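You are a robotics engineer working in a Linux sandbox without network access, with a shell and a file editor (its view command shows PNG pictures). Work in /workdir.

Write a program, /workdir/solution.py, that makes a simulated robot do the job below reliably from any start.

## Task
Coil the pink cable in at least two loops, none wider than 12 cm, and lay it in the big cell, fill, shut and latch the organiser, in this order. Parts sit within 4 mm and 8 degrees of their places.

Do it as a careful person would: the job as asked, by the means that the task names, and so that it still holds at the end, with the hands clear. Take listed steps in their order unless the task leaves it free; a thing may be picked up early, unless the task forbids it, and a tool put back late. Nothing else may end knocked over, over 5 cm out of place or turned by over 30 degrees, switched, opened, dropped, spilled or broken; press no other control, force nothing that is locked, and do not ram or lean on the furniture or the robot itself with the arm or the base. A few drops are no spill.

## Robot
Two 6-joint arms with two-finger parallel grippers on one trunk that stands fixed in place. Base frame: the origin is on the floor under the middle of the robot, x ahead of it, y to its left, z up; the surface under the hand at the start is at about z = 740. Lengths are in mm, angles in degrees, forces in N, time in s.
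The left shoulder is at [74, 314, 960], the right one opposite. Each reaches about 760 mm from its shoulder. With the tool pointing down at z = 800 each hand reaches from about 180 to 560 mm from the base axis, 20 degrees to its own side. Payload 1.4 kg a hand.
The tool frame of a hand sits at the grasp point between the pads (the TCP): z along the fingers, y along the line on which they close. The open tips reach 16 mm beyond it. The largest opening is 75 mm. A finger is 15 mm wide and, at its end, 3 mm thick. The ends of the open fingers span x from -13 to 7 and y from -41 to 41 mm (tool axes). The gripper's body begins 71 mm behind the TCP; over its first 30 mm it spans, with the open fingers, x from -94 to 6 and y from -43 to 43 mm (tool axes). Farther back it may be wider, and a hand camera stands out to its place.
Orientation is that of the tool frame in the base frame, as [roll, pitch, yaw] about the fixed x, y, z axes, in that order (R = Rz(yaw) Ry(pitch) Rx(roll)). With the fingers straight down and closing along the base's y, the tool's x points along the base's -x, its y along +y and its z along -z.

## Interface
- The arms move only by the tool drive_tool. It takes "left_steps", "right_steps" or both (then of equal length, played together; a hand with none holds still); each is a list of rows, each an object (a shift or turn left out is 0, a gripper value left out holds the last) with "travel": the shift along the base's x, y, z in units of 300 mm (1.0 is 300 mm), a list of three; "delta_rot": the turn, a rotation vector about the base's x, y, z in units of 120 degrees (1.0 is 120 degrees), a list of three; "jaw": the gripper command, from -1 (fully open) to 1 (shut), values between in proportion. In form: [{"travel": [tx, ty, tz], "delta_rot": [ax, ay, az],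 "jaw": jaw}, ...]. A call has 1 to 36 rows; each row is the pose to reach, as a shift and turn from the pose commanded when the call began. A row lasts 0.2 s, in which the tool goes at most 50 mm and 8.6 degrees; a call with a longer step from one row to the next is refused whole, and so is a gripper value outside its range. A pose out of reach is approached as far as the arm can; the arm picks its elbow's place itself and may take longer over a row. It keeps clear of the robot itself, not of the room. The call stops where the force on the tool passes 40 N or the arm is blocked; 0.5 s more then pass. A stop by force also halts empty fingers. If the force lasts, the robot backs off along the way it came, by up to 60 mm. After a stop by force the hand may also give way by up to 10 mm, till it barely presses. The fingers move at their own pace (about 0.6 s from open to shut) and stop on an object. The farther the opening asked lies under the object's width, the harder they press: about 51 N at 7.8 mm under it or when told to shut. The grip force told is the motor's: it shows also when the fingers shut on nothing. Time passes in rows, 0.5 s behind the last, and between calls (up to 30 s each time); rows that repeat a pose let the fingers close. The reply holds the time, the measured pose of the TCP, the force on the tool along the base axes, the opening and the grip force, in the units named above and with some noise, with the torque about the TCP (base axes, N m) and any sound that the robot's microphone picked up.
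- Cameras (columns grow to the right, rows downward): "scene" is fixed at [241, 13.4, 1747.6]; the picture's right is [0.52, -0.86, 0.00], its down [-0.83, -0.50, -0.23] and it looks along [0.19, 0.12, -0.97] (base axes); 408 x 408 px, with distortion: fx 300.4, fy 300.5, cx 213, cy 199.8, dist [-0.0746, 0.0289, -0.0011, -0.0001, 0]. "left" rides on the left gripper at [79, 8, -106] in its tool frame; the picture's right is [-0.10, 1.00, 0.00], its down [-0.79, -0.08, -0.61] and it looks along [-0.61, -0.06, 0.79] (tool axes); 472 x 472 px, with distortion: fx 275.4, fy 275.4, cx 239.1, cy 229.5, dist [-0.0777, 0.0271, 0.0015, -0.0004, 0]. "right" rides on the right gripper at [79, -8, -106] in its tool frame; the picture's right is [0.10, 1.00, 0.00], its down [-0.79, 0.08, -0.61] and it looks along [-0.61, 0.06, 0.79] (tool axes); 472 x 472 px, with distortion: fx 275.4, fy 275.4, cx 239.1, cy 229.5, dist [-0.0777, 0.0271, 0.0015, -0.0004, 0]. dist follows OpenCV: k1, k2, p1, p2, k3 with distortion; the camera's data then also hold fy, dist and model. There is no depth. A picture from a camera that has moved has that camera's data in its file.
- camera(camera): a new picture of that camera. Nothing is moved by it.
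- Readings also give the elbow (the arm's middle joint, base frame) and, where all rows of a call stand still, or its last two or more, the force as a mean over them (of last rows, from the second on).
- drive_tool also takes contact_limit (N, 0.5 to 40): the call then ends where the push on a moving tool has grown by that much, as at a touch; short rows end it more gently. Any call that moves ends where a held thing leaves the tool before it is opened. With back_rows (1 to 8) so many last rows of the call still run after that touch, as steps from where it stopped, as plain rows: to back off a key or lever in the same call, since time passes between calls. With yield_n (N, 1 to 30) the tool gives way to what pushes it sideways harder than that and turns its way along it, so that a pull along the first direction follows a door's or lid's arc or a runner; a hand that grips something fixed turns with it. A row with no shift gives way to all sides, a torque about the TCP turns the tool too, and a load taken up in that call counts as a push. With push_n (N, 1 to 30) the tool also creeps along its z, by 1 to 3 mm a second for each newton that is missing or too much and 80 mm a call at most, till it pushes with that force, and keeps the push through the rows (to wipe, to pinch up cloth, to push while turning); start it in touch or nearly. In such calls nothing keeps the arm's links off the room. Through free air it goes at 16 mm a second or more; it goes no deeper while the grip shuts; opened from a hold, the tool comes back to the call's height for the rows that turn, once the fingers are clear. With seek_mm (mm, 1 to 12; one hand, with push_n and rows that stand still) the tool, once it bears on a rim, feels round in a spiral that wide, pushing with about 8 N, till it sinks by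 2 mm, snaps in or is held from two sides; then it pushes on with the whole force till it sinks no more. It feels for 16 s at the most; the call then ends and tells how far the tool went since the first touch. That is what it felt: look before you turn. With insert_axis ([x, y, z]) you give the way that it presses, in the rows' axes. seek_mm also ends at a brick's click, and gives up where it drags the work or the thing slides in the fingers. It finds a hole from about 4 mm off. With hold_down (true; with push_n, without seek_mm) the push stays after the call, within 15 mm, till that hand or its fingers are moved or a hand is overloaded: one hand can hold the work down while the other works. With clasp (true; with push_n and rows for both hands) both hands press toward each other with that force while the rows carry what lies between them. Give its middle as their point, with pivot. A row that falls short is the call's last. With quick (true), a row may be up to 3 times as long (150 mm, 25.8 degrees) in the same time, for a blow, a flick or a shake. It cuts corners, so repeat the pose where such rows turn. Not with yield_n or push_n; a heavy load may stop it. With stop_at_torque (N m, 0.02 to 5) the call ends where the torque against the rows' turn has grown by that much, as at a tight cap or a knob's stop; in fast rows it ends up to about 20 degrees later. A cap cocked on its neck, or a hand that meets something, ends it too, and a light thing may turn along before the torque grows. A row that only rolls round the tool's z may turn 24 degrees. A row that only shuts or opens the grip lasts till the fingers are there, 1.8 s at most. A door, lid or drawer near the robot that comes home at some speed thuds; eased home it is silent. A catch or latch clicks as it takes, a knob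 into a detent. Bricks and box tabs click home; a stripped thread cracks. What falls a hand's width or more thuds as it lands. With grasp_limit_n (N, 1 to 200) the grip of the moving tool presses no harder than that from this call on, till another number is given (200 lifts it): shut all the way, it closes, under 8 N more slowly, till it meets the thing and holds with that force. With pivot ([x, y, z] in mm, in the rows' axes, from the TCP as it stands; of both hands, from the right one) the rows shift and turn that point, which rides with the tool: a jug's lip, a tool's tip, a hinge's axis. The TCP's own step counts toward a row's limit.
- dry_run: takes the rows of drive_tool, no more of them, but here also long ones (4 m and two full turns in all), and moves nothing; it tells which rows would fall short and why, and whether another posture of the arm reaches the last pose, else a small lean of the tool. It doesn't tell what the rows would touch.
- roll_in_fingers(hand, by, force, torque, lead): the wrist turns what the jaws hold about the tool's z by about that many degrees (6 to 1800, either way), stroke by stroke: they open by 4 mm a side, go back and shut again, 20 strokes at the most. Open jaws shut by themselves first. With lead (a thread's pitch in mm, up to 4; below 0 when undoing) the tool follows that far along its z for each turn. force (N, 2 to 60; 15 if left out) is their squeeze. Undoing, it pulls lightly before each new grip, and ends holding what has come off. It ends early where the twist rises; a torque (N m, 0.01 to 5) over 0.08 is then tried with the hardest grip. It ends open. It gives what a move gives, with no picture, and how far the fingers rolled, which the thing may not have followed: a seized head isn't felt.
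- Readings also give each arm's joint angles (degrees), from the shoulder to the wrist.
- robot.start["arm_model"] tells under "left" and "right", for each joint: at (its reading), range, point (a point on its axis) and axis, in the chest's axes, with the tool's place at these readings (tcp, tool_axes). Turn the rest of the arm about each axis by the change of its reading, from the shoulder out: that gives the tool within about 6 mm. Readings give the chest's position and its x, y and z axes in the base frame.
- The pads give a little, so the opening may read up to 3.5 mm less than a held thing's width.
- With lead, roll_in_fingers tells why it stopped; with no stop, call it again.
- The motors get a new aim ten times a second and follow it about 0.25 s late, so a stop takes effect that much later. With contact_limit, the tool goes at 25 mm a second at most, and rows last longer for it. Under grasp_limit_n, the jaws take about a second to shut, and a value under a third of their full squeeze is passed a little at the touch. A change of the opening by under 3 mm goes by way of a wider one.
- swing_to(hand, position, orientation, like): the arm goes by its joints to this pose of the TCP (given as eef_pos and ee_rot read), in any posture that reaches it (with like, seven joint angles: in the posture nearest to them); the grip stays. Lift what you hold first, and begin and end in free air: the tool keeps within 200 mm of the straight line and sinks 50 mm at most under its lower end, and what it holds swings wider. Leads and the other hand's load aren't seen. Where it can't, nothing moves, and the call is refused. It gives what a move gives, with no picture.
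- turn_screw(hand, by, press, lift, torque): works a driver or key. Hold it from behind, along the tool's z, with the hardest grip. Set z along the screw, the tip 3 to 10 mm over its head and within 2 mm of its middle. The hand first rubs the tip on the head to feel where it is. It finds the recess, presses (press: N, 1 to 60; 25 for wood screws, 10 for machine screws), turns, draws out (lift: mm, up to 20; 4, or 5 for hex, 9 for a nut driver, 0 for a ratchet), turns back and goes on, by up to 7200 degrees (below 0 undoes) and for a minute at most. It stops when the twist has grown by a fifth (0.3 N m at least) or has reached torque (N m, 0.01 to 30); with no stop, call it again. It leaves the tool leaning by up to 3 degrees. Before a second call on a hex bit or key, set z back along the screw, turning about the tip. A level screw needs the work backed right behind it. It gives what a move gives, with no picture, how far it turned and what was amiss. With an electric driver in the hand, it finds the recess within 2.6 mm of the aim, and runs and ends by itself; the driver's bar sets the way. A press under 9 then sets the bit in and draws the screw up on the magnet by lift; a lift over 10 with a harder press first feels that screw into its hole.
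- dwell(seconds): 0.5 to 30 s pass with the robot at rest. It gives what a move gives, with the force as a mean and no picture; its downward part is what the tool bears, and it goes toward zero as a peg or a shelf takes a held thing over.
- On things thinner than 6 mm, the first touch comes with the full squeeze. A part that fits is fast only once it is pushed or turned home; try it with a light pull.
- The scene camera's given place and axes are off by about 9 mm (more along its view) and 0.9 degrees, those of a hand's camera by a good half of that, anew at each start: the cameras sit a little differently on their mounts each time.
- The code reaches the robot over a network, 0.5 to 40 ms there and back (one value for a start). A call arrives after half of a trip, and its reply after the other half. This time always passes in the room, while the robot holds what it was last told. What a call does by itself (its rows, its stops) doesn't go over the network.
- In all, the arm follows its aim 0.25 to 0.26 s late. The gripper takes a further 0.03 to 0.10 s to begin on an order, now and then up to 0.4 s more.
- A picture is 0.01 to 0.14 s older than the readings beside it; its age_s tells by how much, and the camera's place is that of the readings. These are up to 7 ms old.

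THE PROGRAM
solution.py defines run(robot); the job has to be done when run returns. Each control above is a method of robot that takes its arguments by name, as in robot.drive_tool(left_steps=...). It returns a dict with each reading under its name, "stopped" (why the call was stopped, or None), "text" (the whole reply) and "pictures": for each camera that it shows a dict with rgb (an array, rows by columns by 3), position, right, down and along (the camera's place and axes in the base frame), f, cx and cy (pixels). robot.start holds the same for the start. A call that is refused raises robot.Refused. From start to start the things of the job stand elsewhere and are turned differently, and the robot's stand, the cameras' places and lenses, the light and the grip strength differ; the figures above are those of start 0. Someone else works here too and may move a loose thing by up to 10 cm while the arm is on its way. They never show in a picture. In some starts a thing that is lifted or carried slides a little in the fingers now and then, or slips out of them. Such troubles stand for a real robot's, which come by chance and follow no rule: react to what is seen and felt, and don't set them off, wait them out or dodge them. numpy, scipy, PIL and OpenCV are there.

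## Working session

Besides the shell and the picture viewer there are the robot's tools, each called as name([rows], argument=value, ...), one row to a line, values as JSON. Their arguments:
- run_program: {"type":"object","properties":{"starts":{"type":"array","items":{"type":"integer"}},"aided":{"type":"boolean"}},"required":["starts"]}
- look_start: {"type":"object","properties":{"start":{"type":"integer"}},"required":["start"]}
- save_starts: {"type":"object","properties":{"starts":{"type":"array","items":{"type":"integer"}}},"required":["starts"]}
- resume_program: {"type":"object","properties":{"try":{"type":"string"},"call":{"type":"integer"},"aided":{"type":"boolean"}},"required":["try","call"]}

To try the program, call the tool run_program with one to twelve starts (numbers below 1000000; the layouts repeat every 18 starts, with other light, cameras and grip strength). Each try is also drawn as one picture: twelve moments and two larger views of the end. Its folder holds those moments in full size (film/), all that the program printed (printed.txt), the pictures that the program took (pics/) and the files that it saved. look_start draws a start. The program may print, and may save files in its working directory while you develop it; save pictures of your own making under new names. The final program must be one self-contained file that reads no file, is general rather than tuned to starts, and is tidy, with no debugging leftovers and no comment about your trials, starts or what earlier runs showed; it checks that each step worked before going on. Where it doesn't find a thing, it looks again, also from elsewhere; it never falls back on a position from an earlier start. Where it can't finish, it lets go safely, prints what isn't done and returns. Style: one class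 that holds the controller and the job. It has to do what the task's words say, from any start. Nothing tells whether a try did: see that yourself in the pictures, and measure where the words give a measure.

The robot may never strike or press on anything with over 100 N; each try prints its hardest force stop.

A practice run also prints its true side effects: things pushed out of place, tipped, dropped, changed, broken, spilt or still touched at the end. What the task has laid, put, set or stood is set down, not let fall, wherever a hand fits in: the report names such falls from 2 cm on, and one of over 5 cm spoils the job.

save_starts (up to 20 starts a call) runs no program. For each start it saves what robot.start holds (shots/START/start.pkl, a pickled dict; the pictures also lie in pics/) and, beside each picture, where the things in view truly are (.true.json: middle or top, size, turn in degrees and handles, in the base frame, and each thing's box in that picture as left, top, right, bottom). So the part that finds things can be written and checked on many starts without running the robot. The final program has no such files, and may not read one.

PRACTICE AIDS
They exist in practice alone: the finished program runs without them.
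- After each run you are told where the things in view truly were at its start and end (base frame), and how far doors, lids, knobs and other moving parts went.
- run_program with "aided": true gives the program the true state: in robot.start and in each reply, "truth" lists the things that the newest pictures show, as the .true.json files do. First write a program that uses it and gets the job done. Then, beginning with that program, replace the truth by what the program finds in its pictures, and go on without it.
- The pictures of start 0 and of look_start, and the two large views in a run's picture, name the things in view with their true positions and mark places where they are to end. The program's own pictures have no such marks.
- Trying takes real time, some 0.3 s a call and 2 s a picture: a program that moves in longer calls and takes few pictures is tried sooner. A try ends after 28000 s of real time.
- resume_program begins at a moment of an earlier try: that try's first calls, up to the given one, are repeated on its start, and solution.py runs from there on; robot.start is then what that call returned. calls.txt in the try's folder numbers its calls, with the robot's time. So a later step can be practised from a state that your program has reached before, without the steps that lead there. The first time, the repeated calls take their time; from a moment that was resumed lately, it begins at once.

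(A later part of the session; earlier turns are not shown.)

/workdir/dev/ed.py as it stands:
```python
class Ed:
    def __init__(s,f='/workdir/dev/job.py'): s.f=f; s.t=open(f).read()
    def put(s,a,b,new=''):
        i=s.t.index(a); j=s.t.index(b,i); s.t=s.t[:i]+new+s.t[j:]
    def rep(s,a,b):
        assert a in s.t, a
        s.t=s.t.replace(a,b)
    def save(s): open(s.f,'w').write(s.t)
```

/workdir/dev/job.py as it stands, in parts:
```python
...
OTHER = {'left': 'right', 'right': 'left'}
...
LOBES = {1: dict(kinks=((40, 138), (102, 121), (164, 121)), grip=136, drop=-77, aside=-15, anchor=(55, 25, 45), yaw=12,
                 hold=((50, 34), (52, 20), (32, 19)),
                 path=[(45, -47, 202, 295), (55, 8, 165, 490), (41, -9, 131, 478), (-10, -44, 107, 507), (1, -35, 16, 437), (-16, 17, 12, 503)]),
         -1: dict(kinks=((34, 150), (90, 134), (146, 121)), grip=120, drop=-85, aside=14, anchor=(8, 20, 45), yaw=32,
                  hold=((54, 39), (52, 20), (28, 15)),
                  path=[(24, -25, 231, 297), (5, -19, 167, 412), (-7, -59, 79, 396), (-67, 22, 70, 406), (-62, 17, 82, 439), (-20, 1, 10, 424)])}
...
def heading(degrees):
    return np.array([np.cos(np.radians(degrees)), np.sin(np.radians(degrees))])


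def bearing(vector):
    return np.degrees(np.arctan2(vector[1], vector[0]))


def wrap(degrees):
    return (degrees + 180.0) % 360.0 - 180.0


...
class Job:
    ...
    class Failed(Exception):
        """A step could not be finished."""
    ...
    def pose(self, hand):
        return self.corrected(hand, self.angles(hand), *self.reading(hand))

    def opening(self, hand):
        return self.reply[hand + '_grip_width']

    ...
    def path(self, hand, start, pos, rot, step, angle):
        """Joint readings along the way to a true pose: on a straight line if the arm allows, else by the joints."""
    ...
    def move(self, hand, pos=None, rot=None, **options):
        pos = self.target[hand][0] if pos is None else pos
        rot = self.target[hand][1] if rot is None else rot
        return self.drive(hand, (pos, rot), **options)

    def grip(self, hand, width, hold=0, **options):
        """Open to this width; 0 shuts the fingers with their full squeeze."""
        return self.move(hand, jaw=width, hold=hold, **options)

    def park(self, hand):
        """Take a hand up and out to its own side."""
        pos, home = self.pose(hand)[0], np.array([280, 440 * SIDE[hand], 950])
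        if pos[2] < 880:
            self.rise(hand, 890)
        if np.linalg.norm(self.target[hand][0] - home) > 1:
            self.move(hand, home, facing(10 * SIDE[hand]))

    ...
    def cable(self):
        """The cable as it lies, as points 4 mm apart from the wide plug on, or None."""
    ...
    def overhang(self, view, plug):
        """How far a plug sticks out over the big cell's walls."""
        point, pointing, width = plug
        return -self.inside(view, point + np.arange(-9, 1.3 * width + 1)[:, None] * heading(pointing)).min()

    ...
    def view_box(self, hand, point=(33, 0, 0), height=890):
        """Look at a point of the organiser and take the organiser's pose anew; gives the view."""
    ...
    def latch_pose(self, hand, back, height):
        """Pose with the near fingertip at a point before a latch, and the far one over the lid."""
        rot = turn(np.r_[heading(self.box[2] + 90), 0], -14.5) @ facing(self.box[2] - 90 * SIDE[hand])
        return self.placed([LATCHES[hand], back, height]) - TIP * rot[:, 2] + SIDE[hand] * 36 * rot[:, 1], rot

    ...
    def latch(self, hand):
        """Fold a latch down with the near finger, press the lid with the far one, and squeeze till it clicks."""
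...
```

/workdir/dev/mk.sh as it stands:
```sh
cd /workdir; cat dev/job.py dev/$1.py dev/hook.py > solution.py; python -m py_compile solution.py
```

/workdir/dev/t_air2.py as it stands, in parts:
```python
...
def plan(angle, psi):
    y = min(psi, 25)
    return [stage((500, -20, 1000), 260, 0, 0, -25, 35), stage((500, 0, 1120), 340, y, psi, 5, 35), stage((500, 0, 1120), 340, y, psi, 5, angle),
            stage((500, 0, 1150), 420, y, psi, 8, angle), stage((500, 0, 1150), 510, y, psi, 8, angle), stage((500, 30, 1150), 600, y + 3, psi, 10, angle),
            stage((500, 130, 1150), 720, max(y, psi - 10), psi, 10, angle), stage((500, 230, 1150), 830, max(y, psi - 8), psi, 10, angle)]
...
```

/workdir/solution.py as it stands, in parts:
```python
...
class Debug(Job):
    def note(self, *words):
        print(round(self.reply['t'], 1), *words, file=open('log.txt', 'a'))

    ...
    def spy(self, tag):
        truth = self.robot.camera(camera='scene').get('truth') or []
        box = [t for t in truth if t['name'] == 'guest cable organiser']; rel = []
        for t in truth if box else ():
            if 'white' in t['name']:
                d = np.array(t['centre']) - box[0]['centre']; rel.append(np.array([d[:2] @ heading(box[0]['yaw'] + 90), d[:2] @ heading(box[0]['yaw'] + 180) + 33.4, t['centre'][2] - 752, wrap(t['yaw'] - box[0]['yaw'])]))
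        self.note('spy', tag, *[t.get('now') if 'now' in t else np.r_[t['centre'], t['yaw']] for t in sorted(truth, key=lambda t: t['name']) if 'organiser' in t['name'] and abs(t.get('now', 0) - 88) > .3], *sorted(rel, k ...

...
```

View /workdir/v/a.png

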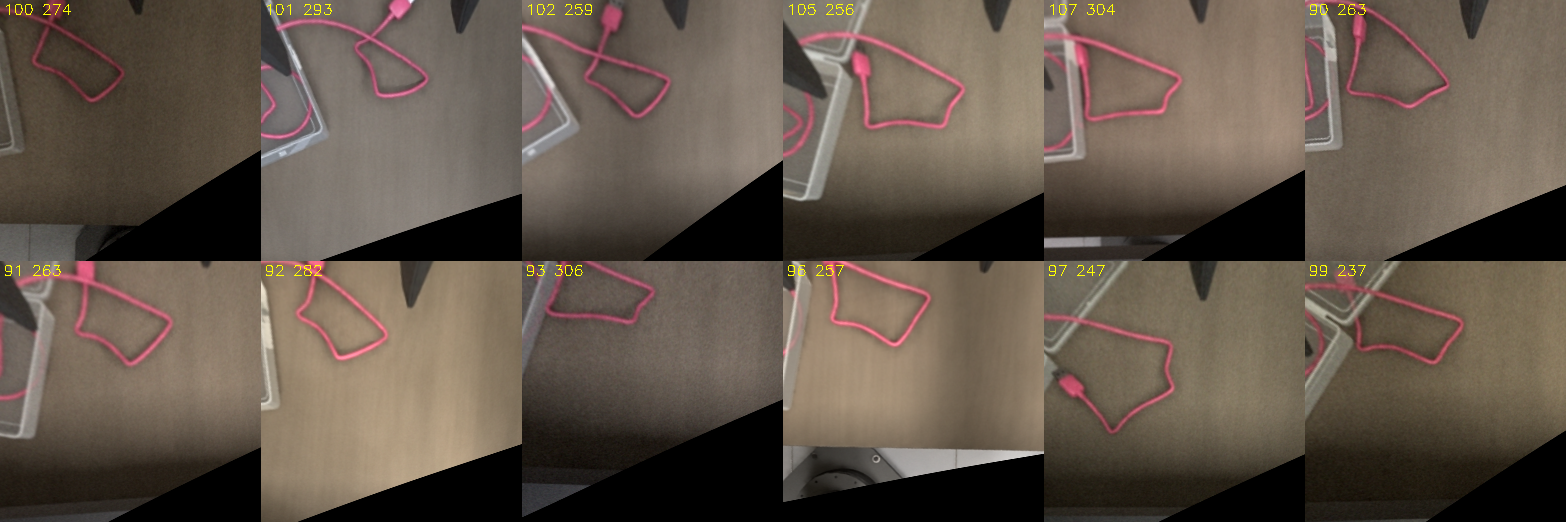

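```bash
cd /workdir && cat > v/e75.py <<'EOF'
import sys; sys.path.insert(0,'dev')
from ed import Ed
e=Ed()
# latch
e.rep("self.clicks += 'click' in self.reply['text']","self.clicks += self.reply['text'].count('click')")
e.rep("# how many moves were heard to make a click","# how many clicks have been heard")
e.put("    def latch(self, hand):","    # ---------------------------------------------------------------- the job",'''    def latch(self, hand):
        """Fold a latch down with the near finger, press the lid with the far one, and squeeze the latch home.

        It clicks as it meets its catch and again behind it; a click as the fingers leave means that it sprang back.
        """
        self.park(OTHER[hand])
        start = self.clicks
        for attempt, press in enumerate((9, 13, 16)):
            self.view_box(hand)
            self.move(hand, *self.latch_pose(hand, -73, 830), jaw=72)
            self.move(hand, *self.latch_pose(hand, -73, 787), step=15)
            lag = np.clip(self.pose(hand)[0] - self.target[hand][0], -8, 8)
            self.move(hand, self.latch_pose(hand, -72, 760)[0] - lag, step=5, hold=1)
            self.move(hand, self.latch_pose(hand, -72, 758 - press)[0] - lag, step=5)
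            self.note('pressed', self.pose(hand)[0] - self.latch_pose(hand, -72, 758)[0])
            for width, force in ((67, 7), (63, 7), (59, 200), (52, 200)):
                if force < 200 or self.clicks < start + 2:
                    self.grip(hand, width, hold=3, grasp_limit_n=force)
            self.spy((self.clicks - start, self.opening(hand)))
            pressed = self.clicks
            self.move(hand, self.target[hand][0] + [0, 0, press + 4], step=5, grasp_limit_n=200)
            self.move(hand, self.target[hand][0] + [0, 0, 60], step=20, jaw=75)
            if self.clicks > pressed:
                start = self.clicks
            elif self.clicks >= start + (1 if attempt else 2):
                return
        raise self.Failed(f'the {hand} latch did not click home')

''')
# white cable search
e.rep("places = [self.box[:2] + place for place in ([50, 270], [160, 230], [0, 350], [150, 360], [0, 150], [100, 0])]",
      "places = [np.array([x, self.box[1] + y]) for x, y in ((310, 270), (450, 270), (300, 400), (450, 400), (290, 130), (self.box[0] + 100, 0))]")
# spill
e.rep('def spill(self, view):\n        """Place, heading and thickness of a piece of the pink cable that lies on or over the big cell\'s walls, or None."""',
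      'def spill(self, view, slack):\n        """Place, heading and thickness of a piece of the pink cable that seems to reach over the big cell\'s walls, or None."""')
e.rep("if self.overhang(view, plug) > 6:\n                return plug\n            if self.overhang(view, plug) > -0.5:","if self.overhang(view, plug) > 6 + slack:\n                return plug\n            if self.overhang(view, plug) > slack - 0.5:")
e.rep("if np.sum(depth < 0) < 9:","if np.sum(depth < -slack) < 9:")
e.rep("spill = self.spill(view)","spill = self.spill(view, 2 * max(attempt - 1, 0))")
# trace
e.rep('def cable(self):\n        """The cable as it lies, as points 4 mm apart from the wide plug on, or None."""','def cable(self, gaps):\n        """The cable as it lies, as points 4 mm apart from the wide plug on, so many of which may be unseen; or None."""')
e.rep("whole = lost.sum() < 12 and ends","whole = lost.sum() < gaps and ends")
e.rep("""        misses, fetches = 2, 0
        for attempt in range(12):
            line = self.cable()
            if line is None:
                continue
""","""        misses, fetches, gaps = 2, 0, 13
        for attempt in range(12):
            line = self.cable(gaps)
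            gaps = gaps + 7 if line is None else 13
            if line is None:
                continue
""")
# lay grip
e.rep("kinks=((34, 150), (90, 134), (146, 121)), grip=120","kinks=((34, 150), (88, 134), (152, 121)), grip=128")
e.rep("""        for k in sorted(range(max(int(along / 4) - 4, 3), int(along / 4) + 4), key=lambda k: abs(4 * k + 4 - along)):
            course""","""        hooked = len(self.kinks[sense]) == len(LOBES[sense]['kinks'])

        def cost(k):
            return abs(4 * k + 4 - along) + 0.5 * hooked * max(self.wound(sense, bearing(line[k - 2] - line[k + 2])) - 275, 0)
        for k in sorted(range(max(int(along / 4) - 4, 3), int(along / 4) + 4), key=cost):
            course""")
e.rep("turned = 220 + wrap(sense * (course - plan['yaw'] - 90 - 90 * sense) - 220)","turned = self.wound(sense, course)")
e.rep("    def grip_tail(self, sense, along):",'''    @staticmethod
    def wound(sense, course):
        """How far round its loop a piece of one half of the cable is turned that has this heading."""
        return 220 + wrap(sense * (course - LOBES[sense]['yaw'] - 90 - 90 * sense) - 220)

    def grip_tail(self, sense, along):''')
e.save()
EOF
python v/e75.py && sh dev/mk.sh t_f && python dev/names.py solution.py; cp dev/job.py dev/job_075.py
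```

```text
unused drive grip
unused edges across
unused calibrate count
unused calibrate hand
unused own_plug reach
unused locate_strand side
unused locate_strand aside
unused settle rot
unused turn_round ahead
unused lay turned
unused test robot
undefined run RESUME
no attr {'__dict__', 'heard'}
unused defs {'raw', 'snap', '__init__', 'VARIANT'}
```

run_program(starts=[108,112,113,114,116,117,118,119,120,121,122,124], aided=true)

```text
start 108: the program ran to its end; ended at 699 s after 545 calls; force stops 0; side effects: none; picture: runs/075_start108/film.png
truly, at the start (base frame, mm): pink cable middle [443.0, -170.0, 742.0]; big cell top [400.0, 95.0, 742.0], turned -81.0 degrees; guest cable organiser middle [393.0, 128.0, 753.0], turned -81.0 degrees; strapped white cable middle [416.0, 199.0, 752.0], turned -81.0 degrees; strapped white cable middle [454.0, 375.0, 750.0], turned -124.0 degrees; organiser lid middle [524.0, 148.0, 751.0], turned to 188.4 degrees (shut 0.0, open 200.0); wide pink plug middle [600.0, -126.0, 744.0], turned -85.0 degrees; small pink plug middle [605.0, -185.0, 743.0], turned -85.0 degrees
truly, at the end (base frame, mm): pink cable middle [436.0, 50.0, 749.0]; big cell top [443.0, 63.0, 742.0], turned -83.0 degrees; guest cable organiser middle [437.0, 96.0, 753.0], turned -83.0 degrees; strapped white cable middle [460.0, 166.0, 752.0], turned -82.0 degrees; strapped white cable middle [397.0, 159.0, 752.0], turned -83.0 degrees; left organiser latch middle [366.0, 143.0, 764.0], turned to 0.0 degrees (shut 0.0, open 110.0); organiser lid middle [439.0, 96.0, 773.0], turned to -0.0 degrees (shut 0.0, open 200.0)
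truly, parts that move: organiser lid turns from 0 (shut) to 200 (open) degrees: 188.4 at the start, -0 to 188.4 on the way, -0 at the end; left organiser latch turns from 0 (shut) to 110 (open) degrees: 88 at the start, 0 to 88.6 on the way, 0 at the end; right organiser latch turns from 0 (shut) to 110 (open) degrees: 88 at the start, -0 to 88.6 on the way, 0 at the end

start 112: the program ran to its end; ended at 522 s after 418 calls; force stops 0; side effects: none; picture: runs/075_start112/film.png
truly, at the start (base frame, mm): pink cable middle [302.0, -409.0, 742.0]; big cell top [332.0, -38.0, 742.0], turned -90.0 degrees; guest cable organiser middle [330.0, -5.0, 753.0], turned -90.0 degrees; strapped white cable middle [363.0, 62.0, 752.0], turned -90.0 degrees; strapped white cable middle [431.0, 209.0, 750.0], turned 94.0 degrees; organiser lid middle [462.0, -4.0, 751.0], turned to 188.4 degrees (shut 0.0, open 200.0); wide pink plug middle [448.0, -336.0, 744.0], turned -74.0 degrees; small pink plug middle [464.0, -394.0, 743.0], turned -74.0 degrees
truly, at the end (base frame, mm): pink cable middle [312.0, -130.0, 754.0]; big cell top [327.0, -36.0, 742.0], turned -87.0 degrees; guest cable organiser middle [324.0, -2.0, 753.0], turned -87.0 degrees; strapped white cable middle [355.0, 66.0, 752.0], turned -88.0 degrees; strapped white cable middle [431.0, 209.0, 750.0], turned 94.0 degrees; wide pink plug middle [335.0, -258.0, 747.0], turned -58.0 degrees; small pink plug middle [400.0, -65.0, 744.0], turned 17.0 degrees
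truly, parts that move: organiser lid turns from 0 (shut) to 200 (open) degrees: 188.4 at the start, 188.4 to 188.4 on the way, 188.4 at the end; left organiser latch turns from 0 (shut) to 110 (open) degrees: 88 at the start, 86.8 to 88.4 on the way, 87 at the end; right organiser latch turns from 0 (shut) to 110 (open) degrees: 88 at the start, 87.5 to 88.4 on the way, 87.6 at the end
Stopped: the pink cable could not be laid in a loop. Not done: coil the pink cable in the big cell; put the white cable in its cell; shut the lid; close the left latch; close the right latch.

start 113: the program ran to its end; ended at 601 s after 444 calls; force stops 0; side effects: none; picture: runs/075_start113/film.png
truly, at the start (base frame, mm): pink cable middle [343.0, -236.0, 742.0]; big cell top [258.0, -6.0, 742.0], turned -67.0 degrees; guest cable organiser middle [243.0, 24.0, 753.0], turned -67.0 degrees; strapped white cable middle [248.0, 99.0, 752.0], turned -67.0 degrees; strapped white cable middle [244.0, 220.0, 750.0], turned -149.0 degrees; organiser lid middle [365.0, 75.0, 751.0], turned to 188.4 degrees (shut 0.0, open 200.0); small pink plug middle [509.0, -220.0, 743.0], turned -103.0 degrees; wide pink plug middle [523.0, -162.0, 744.0], turned -103.0 degrees; leaflet middle [679.0, 81.0, 873.0], turned -93.0 degrees
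truly, at the end (base frame, mm): pink cable middle [328.0, -3.0, 748.0]; big cell top [336.0, 1.0, 742.0], turned -71.0 degrees; guest cable organiser middle [324.0, 32.0, 753.0], turned -71.0 degrees; strapped white cable middle [331.0, 106.0, 752.0], turned -71.0 degrees; strapped white cable middle [275.0, 86.0, 752.0], turned -69.0 degrees; wide pink plug middle [323.0, -57.0, 752.0], turned 136.0 degrees; left organiser latch middle [245.0, 64.0, 764.0], turned to 0.0 degrees (shut 0.0, open 110.0); right organiser latch middle [281.0, -41.0, 764.0], turned to 0.0 degrees (shut 0.0, open 110.0)
truly, parts that move: organiser lid turns from 0 (shut) to 200 (open) degrees: 188.4 at the start, -0 to 188.5 on the way, -0 at the end; left organiser latch turns from 0 (shut) to 110 (open) degrees: 88 at the start, -0 to 88.5 on the way, 0 at the end; right organiser latch turns from 0 (shut) to 110 (open) degrees: 88 at the start, 0 to 88.5 on the way, 0 at the end

start 114: the program ran to its end; ended at 657 s after 506 calls; force stops 0; side effects: none; picture: runs/075_start114/film.png
truly, at the start (base frame, mm): pink cable middle [392.0, -352.0, 742.0]; big cell top [322.0, -91.0, 742.0], turned -100.0 degrees; guest cable organiser middle [327.0, -58.0, 753.0], turned -100.0 degrees; strapped white cable middle [371.0, 2.0, 752.0], turned -100.0 degrees; strapped white cable middle [527.0, 115.0, 750.0], turned 58.0 degrees; organiser lid middle [457.0, -82.0, 751.0], turned to 188.4 degrees (shut 0.0, open 200.0); wide pink plug middle [545.0, -359.0, 744.0], turned -122.0 degrees
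truly, at the end (base frame, mm): pink cable middle [354.0, -132.0, 750.0]; big cell top [358.0, -130.0, 742.0], turned -106.0 degrees; guest cable organiser middle [365.0, -97.0, 753.0], turned -106.0 degrees; strapped white cable middle [414.0, -40.0, 752.0], turned -104.0 degrees; strapped white cable middle [353.0, -25.0, 752.0], turned -101.0 degrees; right organiser latch middle [289.0, -134.0, 764.0], turned to 0.0 degrees (shut 0.0, open 110.0); wide pink plug middle [321.0, -133.0, 747.0], turned 54.0 degrees; organiser lid middle [367.0, -97.0, 773.0], turned to -0.0 degrees (shut 0.0, open 200.0); small pink plug middle [397.0, -87.0, 745.0], turned -35.0 degrees
truly, parts that move: organiser lid turns from 0 (shut) to 200 (open) degrees: 188.4 at the start, -0 to 188.4 on the way, -0 at the end; left organiser latch turns from 0 (shut) to 110 (open) degrees: 88 at the start, -0 to 88.5 on the way, 0 at the end; right organiser latch turns from 0 (shut) to 110 (open) degrees: 88 at the start, 0 to 88.6 on the way, 0 at the end

start 116: the program ran to its end; ended at 543 s after 455 calls; force stops 0; side effects: none; picture: runs/075_start116/film.png
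truly, at the start (base frame, mm): pink cable middle [297.0, -239.0, 742.0]; big cell top [295.0, -10.0, 742.0], turned -89.0 degrees; guest cable organiser middle [293.0, 23.0, 753.0], turned -89.0 degrees; strapped white cable middle [325.0, 91.0, 752.0], turned -89.0 degrees; strapped white cable middle [456.0, 313.0, 750.0], turned -127.0 degrees; organiser lid middle [425.0, 25.0, 751.0], turned to 188.4 degrees (shut 0.0, open 200.0); wide pink plug middle [427.0, -209.0, 744.0], turned -94.0 degrees; small pink plug middle [423.0, -269.0, 743.0], turned -94.0 degrees; leaflet middle [688.0, 47.0, 873.0], turned -91.0 degrees
truly, at the end (base frame, mm): pink cable middle [314.0, -58.0, 754.0]; big cell top [301.0, -9.0, 742.0], turned -89.0 degrees; guest cable organiser middle [299.0, 24.0, 753.0], turned -89.0 degrees; strapped white cable middle [332.0, 91.0, 752.0], turned -90.0 degrees; strapped white cable middle [456.0, 313.0, 750.0], turned -127.0 degrees; wide pink plug middle [270.0, -95.0, 744.0], turned -131.0 degrees
truly, parts that move: organiser lid turns from 0 (shut) to 200 (open) degrees: 188.4 at the start, 187.2 to 189.1 on the way, 188.4 at the end; left organiser latch turns from 0 (shut) to 110 (open) degrees: 88 at the start, 88 to 88.3 on the way, 88.3 at the end; right organiser latch turns from 0 (shut) to 110 (open) degrees: 88 at the start, 88 to 88.6 on the way, 88.6 at the end
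Stopped: the pink cable could not be laid in a loop. Not done: coil the pink cable in the big cell; put the white cable in its cell; shut the lid; close the left latch; close the right latch.

start 117: the program ran to its end; ended at 692 s after 520 calls; force stops 0; side effects: none; picture: runs/075_start117/film.png
truly, at the start (base frame, mm): pink cable middle [311.0, -261.0, 742.0]; big cell top [240.0, 100.0, 742.0], turned -124.0 degrees; guest cable organiser middle [258.0, 129.0, 753.0], turned -124.0 degrees; strapped white cable middle [323.0, 165.0, 752.0], turned -124.0 degrees; strapped white cable middle [355.0, 325.0, 750.0], turned 33.0 degrees; right organiser latch middle [396.0, -33.0, 743.0], turned to 88.0 degrees (shut 0.0, open 110.0); organiser lid middle [367.0, 55.0, 751.0], turned to 188.4 degrees (shut 0.0, open 200.0); wide pink plug middle [451.0, -177.0, 744.0], turned -70.0 degrees; small pink plug middle [472.0, -234.0, 743.0], turned -70.0 degrees; leaflet middle [689.0, 100.0, 873.0], turned -90.0 degrees
truly, at the end (base frame, mm): pink cable middle [306.0, 63.0, 749.0]; big cell top [304.0, 66.0, 742.0], turned -128.0 degrees; guest cable organiser middle [323.0, 93.0, 753.0], turned -128.0 degrees; strapped white cable middle [390.0, 125.0, 752.0], turned -129.0 degrees; strapped white cable middle [341.0, 237.0, 763.0], turned -132.0 degrees; small pink plug middle [330.0, 114.0, 747.0], turned 15.0 degrees
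truly, parts that move: right organiser latch turns from 0 (shut) to 110 (open) degrees: 88 at the start, 88 to 88.8 on the way, 88.8 at the end; organiser lid turns from 0 (shut) to 200 (open) degrees: 188.4 at the start, 183.4 to 188.5 on the way, 188.4 at the end; left organiser latch turns from 0 (shut) to 110 (open) degrees: 88 at the start, 88 to 88.5 on the way, 88.5 at the end
Stopped: the white cable does not sit in its cell. Not done: put the white cable in its cell; shut the lid; close the left latch; close the right latch.

start 118: the program ran to its end; ended at 570 s after 416 calls; force stops 0; side effects: none; picture: runs/075_start118/film.png
truly, at the start (base frame, mm): pink cable middle [365.0, -256.0, 742.0]; big cell top [355.0, 145.0, 742.0], turned -67.0 degrees; guest cable organiser middle [340.0, 175.0, 753.0], turned -67.0 degrees; strapped white cable middle [345.0, 250.0, 752.0], turned -67.0 degrees; strapped white cable middle [280.0, 368.0, 750.0], turned 134.0 degrees; organiser lid middle [462.0, 226.0, 751.0], turned to 188.4 degrees (shut 0.0, open 200.0); wide pink plug middle [511.0, -184.0, 744.0], turned -74.0 degrees; small pink plug middle [527.0, -242.0, 743.0], turned -74.0 degrees
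truly, at the end (base frame, mm): pink cable middle [358.0, 151.0, 748.0]; big cell top [358.0, 156.0, 742.0], turned -73.0 degrees; guest cable organiser middle [346.0, 187.0, 753.0], turned -73.0 degrees; strapped white cable middle [357.0, 260.0, 752.0], turned -73.0 degrees; strapped white cable middle [296.0, 243.0, 752.0], turned -74.0 degrees; left organiser latch middle [269.0, 222.0, 764.0], turned to 0.0 degrees (shut 0.0, open 110.0); organiser lid middle [348.0, 188.0, 773.0], turned to -0.0 degrees (shut 0.0, open 200.0); small pink plug middle [396.0, 210.0, 746.0], turned -6.0 degrees; right organiser latch middle [301.0, 115.0, 764.0], turned to 0.0 degrees (shut 0.0, open 110.0); wide pink plug middle [371.0, 99.0, 750.0], turned -60.0 degrees
truly, parts that move: organiser lid turns from 0 (shut) to 200 (open) degrees: 188.4 at the start, -0 to 188.4 on the way, -0 at the end; left organiser latch turns from 0 (shut) to 110 (open) degrees: 88 at the start, 0 to 88.5 on the way, 0 at the end; right organiser latch turns from 0 (shut) to 110 (open) degrees: 88 at the start, -0 to 88.5 on the way, 0 at the end

start 119: the program ran to its end; ended at 577 s after 432 calls; force stops 0; side effects: none; picture: runs/075_start119/film.png
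truly, at the start (base frame, mm): pink cable middle [318.0, -271.0, 742.0]; big cell top [419.0, -26.0, 742.0], turned -69.0 degrees; guest cable organiser middle [405.0, 4.0, 753.0], turned -69.0 degrees; strapped white cable middle [413.0, 79.0, 752.0], turned -69.0 degrees; strapped white cable middle [382.0, 204.0, 750.0], turned -165.0 degrees; wide pink plug middle [417.0, -241.0, 744.0], turned -120.0 degrees; small pink plug middle [387.0, -293.0, 743.0], turned -120.0 degrees; organiser lid middle [529.0, 51.0, 751.0], turned to 188.4 degrees (shut 0.0, open 200.0); leaflet middle [721.0, -126.0, 873.0], turned -91.0 degrees
truly, at the end (base frame, mm): pink cable middle [399.0, -30.0, 750.0]; big cell top [400.0, -12.0, 742.0], turned -76.0 degrees; guest cable organiser middle [390.0, 20.0, 753.0], turned -76.0 degrees; strapped white cable middle [405.0, 92.0, 752.0], turned -75.0 degrees; strapped white cable middle [343.0, 79.0, 752.0], turned -76.0 degrees; left organiser latch middle [442.0, 90.0, 907.0], turned to 88.5 degrees (shut 0.0, open 110.0); organiser lid middle [460.0, 36.0, 833.0], turned to 88.1 degrees (shut 0.0, open 200.0)
truly, parts that move: organiser lid turns from 0 (shut) to 200 (open) degrees: 188.4 at the start, 79.7 to 188.6 on the way, 88.1 at the end; right organiser latch turns from 0 (shut) to 110 (open) degrees: 88 at the start, 88 to 94.9 on the way, 91.5 at the end; left organiser latch turns from 0 (shut) to 110 (open) degrees: 88 at the start, 88 to 88.5 on the way, 88.5 at the end
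Stopped: the left latch did not click home. Not done: close the left latch; close the right latch.

start 120: the program ran to its end; ended at 751 s after 546 calls; force stops 0; side effects: none; picture: runs/075_start120/film.png
truly, at the start (base frame, mm): pink cable middle [331.0, -89.0, 742.0]; big cell top [292.0, 122.0, 742.0], turned -55.0 degrees; guest cable organiser middle [272.0, 149.0, 753.0], turned -55.0 degrees; strapped white cable middle [261.0, 222.0, 752.0], turned -55.0 degrees; strapped white cable middle [278.0, 376.0, 750.0], turned -138.0 degrees; organiser lid middle [380.0, 224.0, 751.0], turned to 188.4 degrees (shut 0.0, open 200.0); small pink plug middle [487.0, -80.0, 743.0], turned -112.0 degrees; wide pink plug middle [509.0, -24.0, 744.0], turned -112.0 degrees; leaflet middle [663.0, 98.0, 873.0], turned -87.0 degrees
truly, at the end (base frame, mm): pink cable middle [334.0, -58.0, 751.0]; big cell top [342.0, -65.0, 742.0], turned -83.0 degrees; guest cable organiser middle [337.0, -32.0, 753.0], turned -83.0 degrees; strapped white cable middle [360.0, 42.0, 752.0], turned -82.0 degrees; strapped white cable middle [298.0, 31.0, 752.0], turned -82.0 degrees; right organiser latch middle [279.0, -95.0, 764.0], turned to 0.0 degrees (shut 0.0, open 110.0); wide pink plug middle [307.0, -98.0, 753.0], turned 77.0 degrees
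truly, parts that move: organiser lid turns from 0 (shut) to 200 (open) degrees: 188.4 at the start, -0 to 188.9 on the way, -0 at the end; left organiser latch turns from 0 (shut) to 110 (open) degrees: 88 at the start, -0 to 88.6 on the way, 0 at the end; right organiser latch turns from 0 (shut) to 110 (open) degrees: 88 at the start, 0 to 110 on the way, 0 at the end

start 121: the program ran to its end; ended at 616 s after 456 calls; force stops 0; side effects: none; picture: runs/075_start121/film.png
truly, at the start (base frame, mm): pink cable middle [277.0, -136.0, 742.0]; big cell top [363.0, 90.0, 742.0], turned -100.0 degrees; guest cable organiser middle [366.0, 123.0, 753.0], turned -100.0 degrees; strapped white cable middle [410.0, 183.0, 752.0], turned -100.0 degrees; strapped white cable middle [439.0, 411.0, 750.0], turned 117.0 degrees; small pink plug middle [364.0, -117.0, 743.0], turned -127.0 degrees; wide pink plug middle [401.0, -70.0, 744.0], turned -127.0 degrees; organiser lid middle [497.0, 101.0, 751.0], turned to 188.4 degrees (shut 0.0, open 200.0)
truly, at the end (base frame, mm): pink cable middle [371.0, 23.0, 749.0]; big cell top [392.0, 22.0, 742.0], turned -104.0 degrees; guest cable organiser middle [398.0, 55.0, 753.0], turned -104.0 degrees; strapped white cable middle [445.0, 111.0, 752.0], turned -104.0 degrees; strapped white cable middle [384.0, 128.0, 752.0], turned -103.0 degrees; left organiser latch middle [349.0, 125.0, 764.0], turned to 0.0 degrees (shut 0.0, open 110.0); organiser lid middle [400.0, 55.0, 773.0], turned to -0.0 degrees (shut 0.0, open 200.0)
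truly, parts that move: organiser lid turns from 0 (shut) to 200 (open) degrees: 188.4 at the start, -0 to 188.5 on the way, -0 at the end; left organiser latch turns from 0 (shut) to 110 (open) degrees: 88 at the start, 0 to 88.6 on the way, 0 at the end; right organiser latch turns from 0 (shut) to 110 (open) degrees: 88 at the start, -0 to 88.6 on the way, 0 at the end

start 122: the program ran to its end; ended at 721 s after 510 calls; force stops 0; side effects: none; picture: runs/075_start122/film.png
truly, at the start (base frame, mm): pink cable middle [286.0, -313.0, 742.0]; big cell top [257.0, -89.0, 742.0], turned -94.0 degrees; guest cable organiser middle [257.0, -56.0, 753.0], turned -94.0 degrees; strapped white cable middle [295.0, 8.0, 752.0], turned -94.0 degrees; strapped white cable middle [378.0, 288.0, 750.0], turned 118.0 degrees; small pink plug middle [384.0, -303.0, 743.0], turned -87.0 degrees; wide pink plug middle [380.0, -243.0, 744.0], turned -87.0 degrees; organiser lid middle [389.0, -65.0, 751.0], turned to 188.4 degrees (shut 0.0, open 200.0); leaflet middle [657.0, -172.0, 873.0], turned -100.0 degrees
truly, at the end (base frame, mm): pink cable middle [295.0, -128.0, 749.0]; big cell top [302.0, -126.0, 742.0], turned -116.0 degrees; guest cable organiser middle [315.0, -95.0, 753.0], turned -116.0 degrees; strapped white cable middle [372.0, -48.0, 752.0], turned -114.0 degrees; strapped white cable middle [316.0, -22.0, 752.0], turned -112.0 degrees; wide pink plug middle [283.0, -127.0, 749.0], turned 118.0 degrees; right organiser latch middle [233.0, -118.0, 764.0], turned to 0.0 degrees (shut 0.0, open 110.0); small pink plug middle [358.0, -130.0, 746.0], turned -55.0 degrees; organiser lid middle [317.0, -96.0, 773.0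], turned to -0.0 degrees (shut 0.0, open 200.0)
truly, parts that move: organiser lid turns from 0 (shut) to 200 (open) degrees: 188.4 at the start, -0 to 192.5 on the way, -0 at the end; left organiser latch turns from 0 (shut) to 110 (open) degrees: 88 at the start, -0 to 88.6 on the way, 0 at the end; right organiser latch turns from 0 (shut) to 110 (open) degrees: 88 at the start, -0 to 88.6 on the way, 0 at the end

start 124: the program ran to its end; ended at 563 s after 417 calls; force stops 0; side effects: none; picture: runs/075_start124/film.png
truly, at the start (base frame, mm): pink cable middle [296.0, -277.0, 742.0]; big cell top [277.0, -73.0, 742.0], turned -86.0 degrees; guest cable organiser middle [273.0, -39.0, 753.0], turned -86.0 degrees; strapped white cable middle [302.0, 29.0, 752.0], turned -86.0 degrees; strapped white cable middle [394.0, 203.0, 750.0], turned 96.0 degrees; small pink plug middle [443.0, -235.0, 743.0], turned -107.0 degrees; wide pink plug middle [461.0, -178.0, 744.0], turned -107.0 degrees; organiser lid middle [405.0, -31.0, 751.0], turned to 188.4 degrees (shut 0.0, open 200.0); leaflet middle [674.0, -143.0, 873.0], turned -79.0 degrees
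truly, at the end (base frame, mm): pink cable middle [329.0, -126.0, 749.0]; big cell top [333.0, -122.0, 742.0], turned -90.0 degrees; guest cable organiser middle [332.0, -89.0, 753.0], turned -90.0 degrees; strapped white cable middle [363.0, -21.0, 752.0], turned -90.0 degrees; strapped white cable middle [300.0, -21.0, 752.0], turned -89.0 degrees; right organiser latch middle [267.0, -144.0, 764.0], turned to 0.0 degrees (shut 0.0, open 110.0); wide pink plug middle [308.0, -139.0, 754.0], turned 93.0 degrees; organiser lid middle [334.0, -89.0, 773.0], turned to -0.0 degrees (shut 0.0, open 200.0); small pink plug middle [386.0, -109.0, 746.0], turned -25.0 degrees
truly, parts that move: organiser lid turns from 0 (shut) to 200 (open) degrees: 188.4 at the start, -0 to 188.8 on the way, -0 at the end; left organiser latch turns from 0 (shut) to 110 (open) degrees: 88 at the start, 0 to 88.5 on the way, 0 at the end; right organiser latch turns from 0 (shut) to 110 (open) degrees: 88 at the start, -0 to 88.5 on the way, 0 at the end
```

```bash
cd /workdir; cat dev/s.sh; sh dev/s.sh 075 2>&1 | cut -c1-220; echo; grep -n "stroke -1" runs/075_start112/log.txt | head -3; awk '$1>270' runs/075_start112/log.txt | grep -v -E "relocate|sweep" | cut -c1-150 | head -70
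```

```text
cd /workdir; date; for d in runs/$1_*; do echo "${d#runs/} tuck $(grep -c ' tuck' $d/log.txt) redo $(grep -c REDO $d/log.txt) str $(grep -c straighten $d/log.txt) short $(grep -c 'short:' $d/log.txt) turned $(grep -o 'turned [0-9]*' $d/log.txt | cut -c8- | tr '\n' ' ') $(grep -e COILED $d/log.txt | cut -d' ' -f1) $(grep -v '^$' $d/log.txt | tail -1 | sed 's/.*Failed://' | cut -c1-100)"; done
python - $1 <<'Q' 2>/dev/null
import cv2,numpy as np,glob,sys
ims=[]
for d in sorted(glob.glob(f'runs/{sys.argv[1]}_start*')):
    im=[cv2.imread(f'{d}/{n}.png') for n in ('cellB','cellA','cell')]; im=np.vstack([np.zeros((280,280,3),np.uint8) if i is None else cv2.resize(np.uint8(np.clip(i*(105/i.mean()),0,255)),(280,280),interpolation=cv2.INTER_AREA) for i in im])
    if not im.any(): continue
    cv2.putText(im,d[14:],(4,18),0,.6,(0,255,255),2); cv2.circle(im,(140,700),99,(0,255,0),1); ims.append(im)
ims+=[ims[0]*0]*(-len(ims)%6)
cv2.imwrite('v/a.png',np.vstack([np.hstack(ims[k:k+6]) for k in range(0,len(ims),6)]))
Q
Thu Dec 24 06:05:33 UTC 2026
075_start108 tuck 0 redo 0 str 1 short 0 turned 262 238  439.8 694.6 DONE
075_start112 tuck 2 redo 1 str 6 short 14 turned 247   511.2 FAILED the pink cable could not be laid in a loop
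075_start113 tuck 0 redo 0 str 0 short 1 turned 265 264  454.0 596.6 DONE
075_start114 tuck 0 redo 0 str 0 short 0 turned 268 272  430.6 653.1 DONE
075_start116 tuck 0 redo 0 str 5 short 0 turned 263 249   528.7 FAILED the pink cable could not be laid in a loop
075_start117 tuck 0 redo 0 str 1 short 1 turned 255 236  499.7 687.0 FAILED the white cable does not sit in its cell
075_start118 tuck 0 redo 0 str 1 short 0 turned 289 258  450.7 565.8 DONE
075_start119 tuck 0 redo 0 str 0 short 0 turned 248 257  411.3 567.6 FAILED the left latch did not click home
075_start120 tuck 2 redo 0 str 0 short 0 turned 260 270  557.0 746.4 DONE
075_start121 tuck 0 redo 0 str 1 short 0 turned 209 252 245  451.2 612.1 DONE
075_start122 tuck 0 redo 0 str 1 short 2 turned 261 272  511.9 717.8 DONE
075_start124 tuck 0 redo 0 str 0 short 3 turned 267 251  442.8 559.0 DONE

273.4 turn round 271 184 176 18 36 99
285.6 hook 0.46 [13. -1.] -33
295.1 tail 136 [  70. -160.] 79 yaw -101 0 30 0.7 bend 56
295.1 stroke 1 turned 247 can 513
297.9 holds right 10.0 59 0.5 60.1
326.0 laid None 671
328.7 own 1 [149.  74.] 11.0 2.7 4.1
330.1 short: 52 ['row 4 (row 4: the arm would meet the other arm; short by 13.0 mm and 1.0 degrees)']
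330.9 short: 52 ['row 1 (row 1: the arm would meet the other arm; short by 6.0 mm and 7.0 degrees)']
333.1 strand right [481.5  41.6] 77 0.47 [470.5  40.3 758. ]
333.1 grip [470.5  40.3 758. ] 77 (76.76928554247324, 46, 76.76928554247324)
335.6 short: 46 ['row 1 (row 1: the arm would meet the other arm; short by 8.0 mm and 0.0 degrees)']
336.4 short: 79 ['row 1 (row 1: the arm would meet the other arm; short by 15.0 mm and 0.0 degrees)']
337.1 short: 92 ['row 1 (row 1: the arm would meet the other arm; short by 5.0 mm and 0.0 degrees)']
337.9 short: 96 ['row 1 (row 1: the arm would meet the other arm; short by 4.0 mm and 0.0 degrees)']
338.7 short: 88 ['row 1 (row 1: the arm would meet the other arm; short by 30.0 mm and 0.0 degrees)']
341.0 tuck [481.5  41.6] 77 11 None 30.1
344.8 laid None 659
347.5 own 1 [144.  72.] 13.0 0.9 4.1
348.5 short: 43 ['row 2 (row 2: the arm would meet the other arm; short by 40.0 mm and 0.0 degrees)']
349.3 short: 39 ['row 1 (row 1: the arm would meet the other arm; short by 5.0 mm and 7.0 degrees)']
351.5 strand right [476.8  40. ] 84 0.55 [468.1  37.8 758. ]
351.5 grip [468.1  37.8 758. ] 84 (-82.15687015355971, -24, -96.15687015355971)
359.8 short: 20 ['row 3 (row 3: the arm would meet the other arm; short by 7.0 mm and 0.0 degrees)']
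360.5 short: 23 ['row 1 (row 1: the arm would meet the other arm; short by 5.0 mm and 0.0 degrees)']
361.8 short: 26 ['row 1 (row 1: the arm would meet the other arm; short by 19.0 mm and 0.0 degrees)']
361.8 tuck [476.8  40. ] 84 13 (-82.15687015355971, -24, 97.84312984644029) 5.9
361.8 swing 163 120 149
363.4 short: 26 ['row 2 (row 2: the arm would meet the other arm; short by 6.0 mm and 4.0 degrees)']
364.2 short: 14 ['row 1 (row 1: the arm would meet the other arm; short by 4.0 mm and 0.0 degrees)']
368.8 laid None 758
371.5 own 1 [100. -69.] 11.0 2.7 4.1
371.5 REDO
371.5 holds left 10.0 55 1.1 60.1
377.0 own 1 [163.  77.] 13.0 3.5 4.1
382.8 strand right [480.  39.] 90 0.63 [494.   44.2 750.5]
382.8 grip [494.   44.2 750.5] 90 (90.1350954601298, 24, 90.1350954601298)
390.1 straighten (90.1350954601298, 24, 90.1350954601298)
399.9 own 1 [  21. -228.] 16.9 2.8 2.9
401.1 own 1 [  20. -228.] 16.9 2.4 2.9
401.1 no tail grip 136 [  -4.2 -136.3] 6 1.0
402.4 own 1 [  22. -229.] 16.2 2.1 2.8
403.9 grip [ 354.9 -257.9  744. ] 25 (25.383523122353978, 0, 25.383523122353978)
410.8 straighten (25.383523122353978, 0, 25.38352312235397)
421.0 own 1 [   8. -228.] 16.9 2.6 2.9
422.2 own 1 [   7. -226.] 16.9 2.4 2.9
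422.2 no tail grip 136 [  -8.5 -138.8] 6 1.0
423.5 own 1 [   9. -228.] 16.2 2.1 2.8
424.8 own 1 [   7. -227.] 16.9 2.4 2.9
424.8 no tail grip 136 [  -8.2 -138.4] 6 1.0
426.0 own 1 [   8. -228.] 16.2 2.1 2.8
427.5 grip [ 342.  -256.7  744. ] 30 (30.150614270979688, 0, 30.150614270979688)
434.7 straighten (30.150614270979688, 0, 30.150614270979688)
444.9 own 1 [   9. -224.] 16.9 2.6 2.9
446.1 own 1 [   7. -223.] 16.9 2.4 2.9
446.1 no tail grip 136 [  -9.  -136.2] 6 1.0
447.4 own 1 [   9. -224.] 16.2 2.1 2.8
448.6 own 1 [   7. -222.] 16.9 2.4 2.9
448.6 no tail grip 136 [  -8.9 -134.9] 6 1.0
449.9 own 1 [   8. -224.] 16.2 2.1 2.8
451.3 grip [ 342.2 -252.5  744. ] 34 (33.74268573555966, 0, 33.74268573555966)
458.5 straighten (33.74268573555966, 0, 33.74268573555966)
468.1 own 1 [   8. -225.] 16.9 2.6 2.9
469.3 own 1 [   7. -222.] 16.9 2.4 2.9
469.3 no tail grip 136 [  -8.8 -135. ] 6 1.0
470.6 own 1 [   8. -224.] 16.2 2.1 2.8
471.8 own 1 [   6. -223.] 16.9 2.4 2.9
471.8 no tail grip 136 [  -8.5 -135.3] 6 1.0
473.1 own 1 [   8. -225.] 16.9 2.4 2.9
474.6 grip [ 341.3 -253.5  744. ] 35 (34.61806353005878, 0, 34.61806353005878)
```

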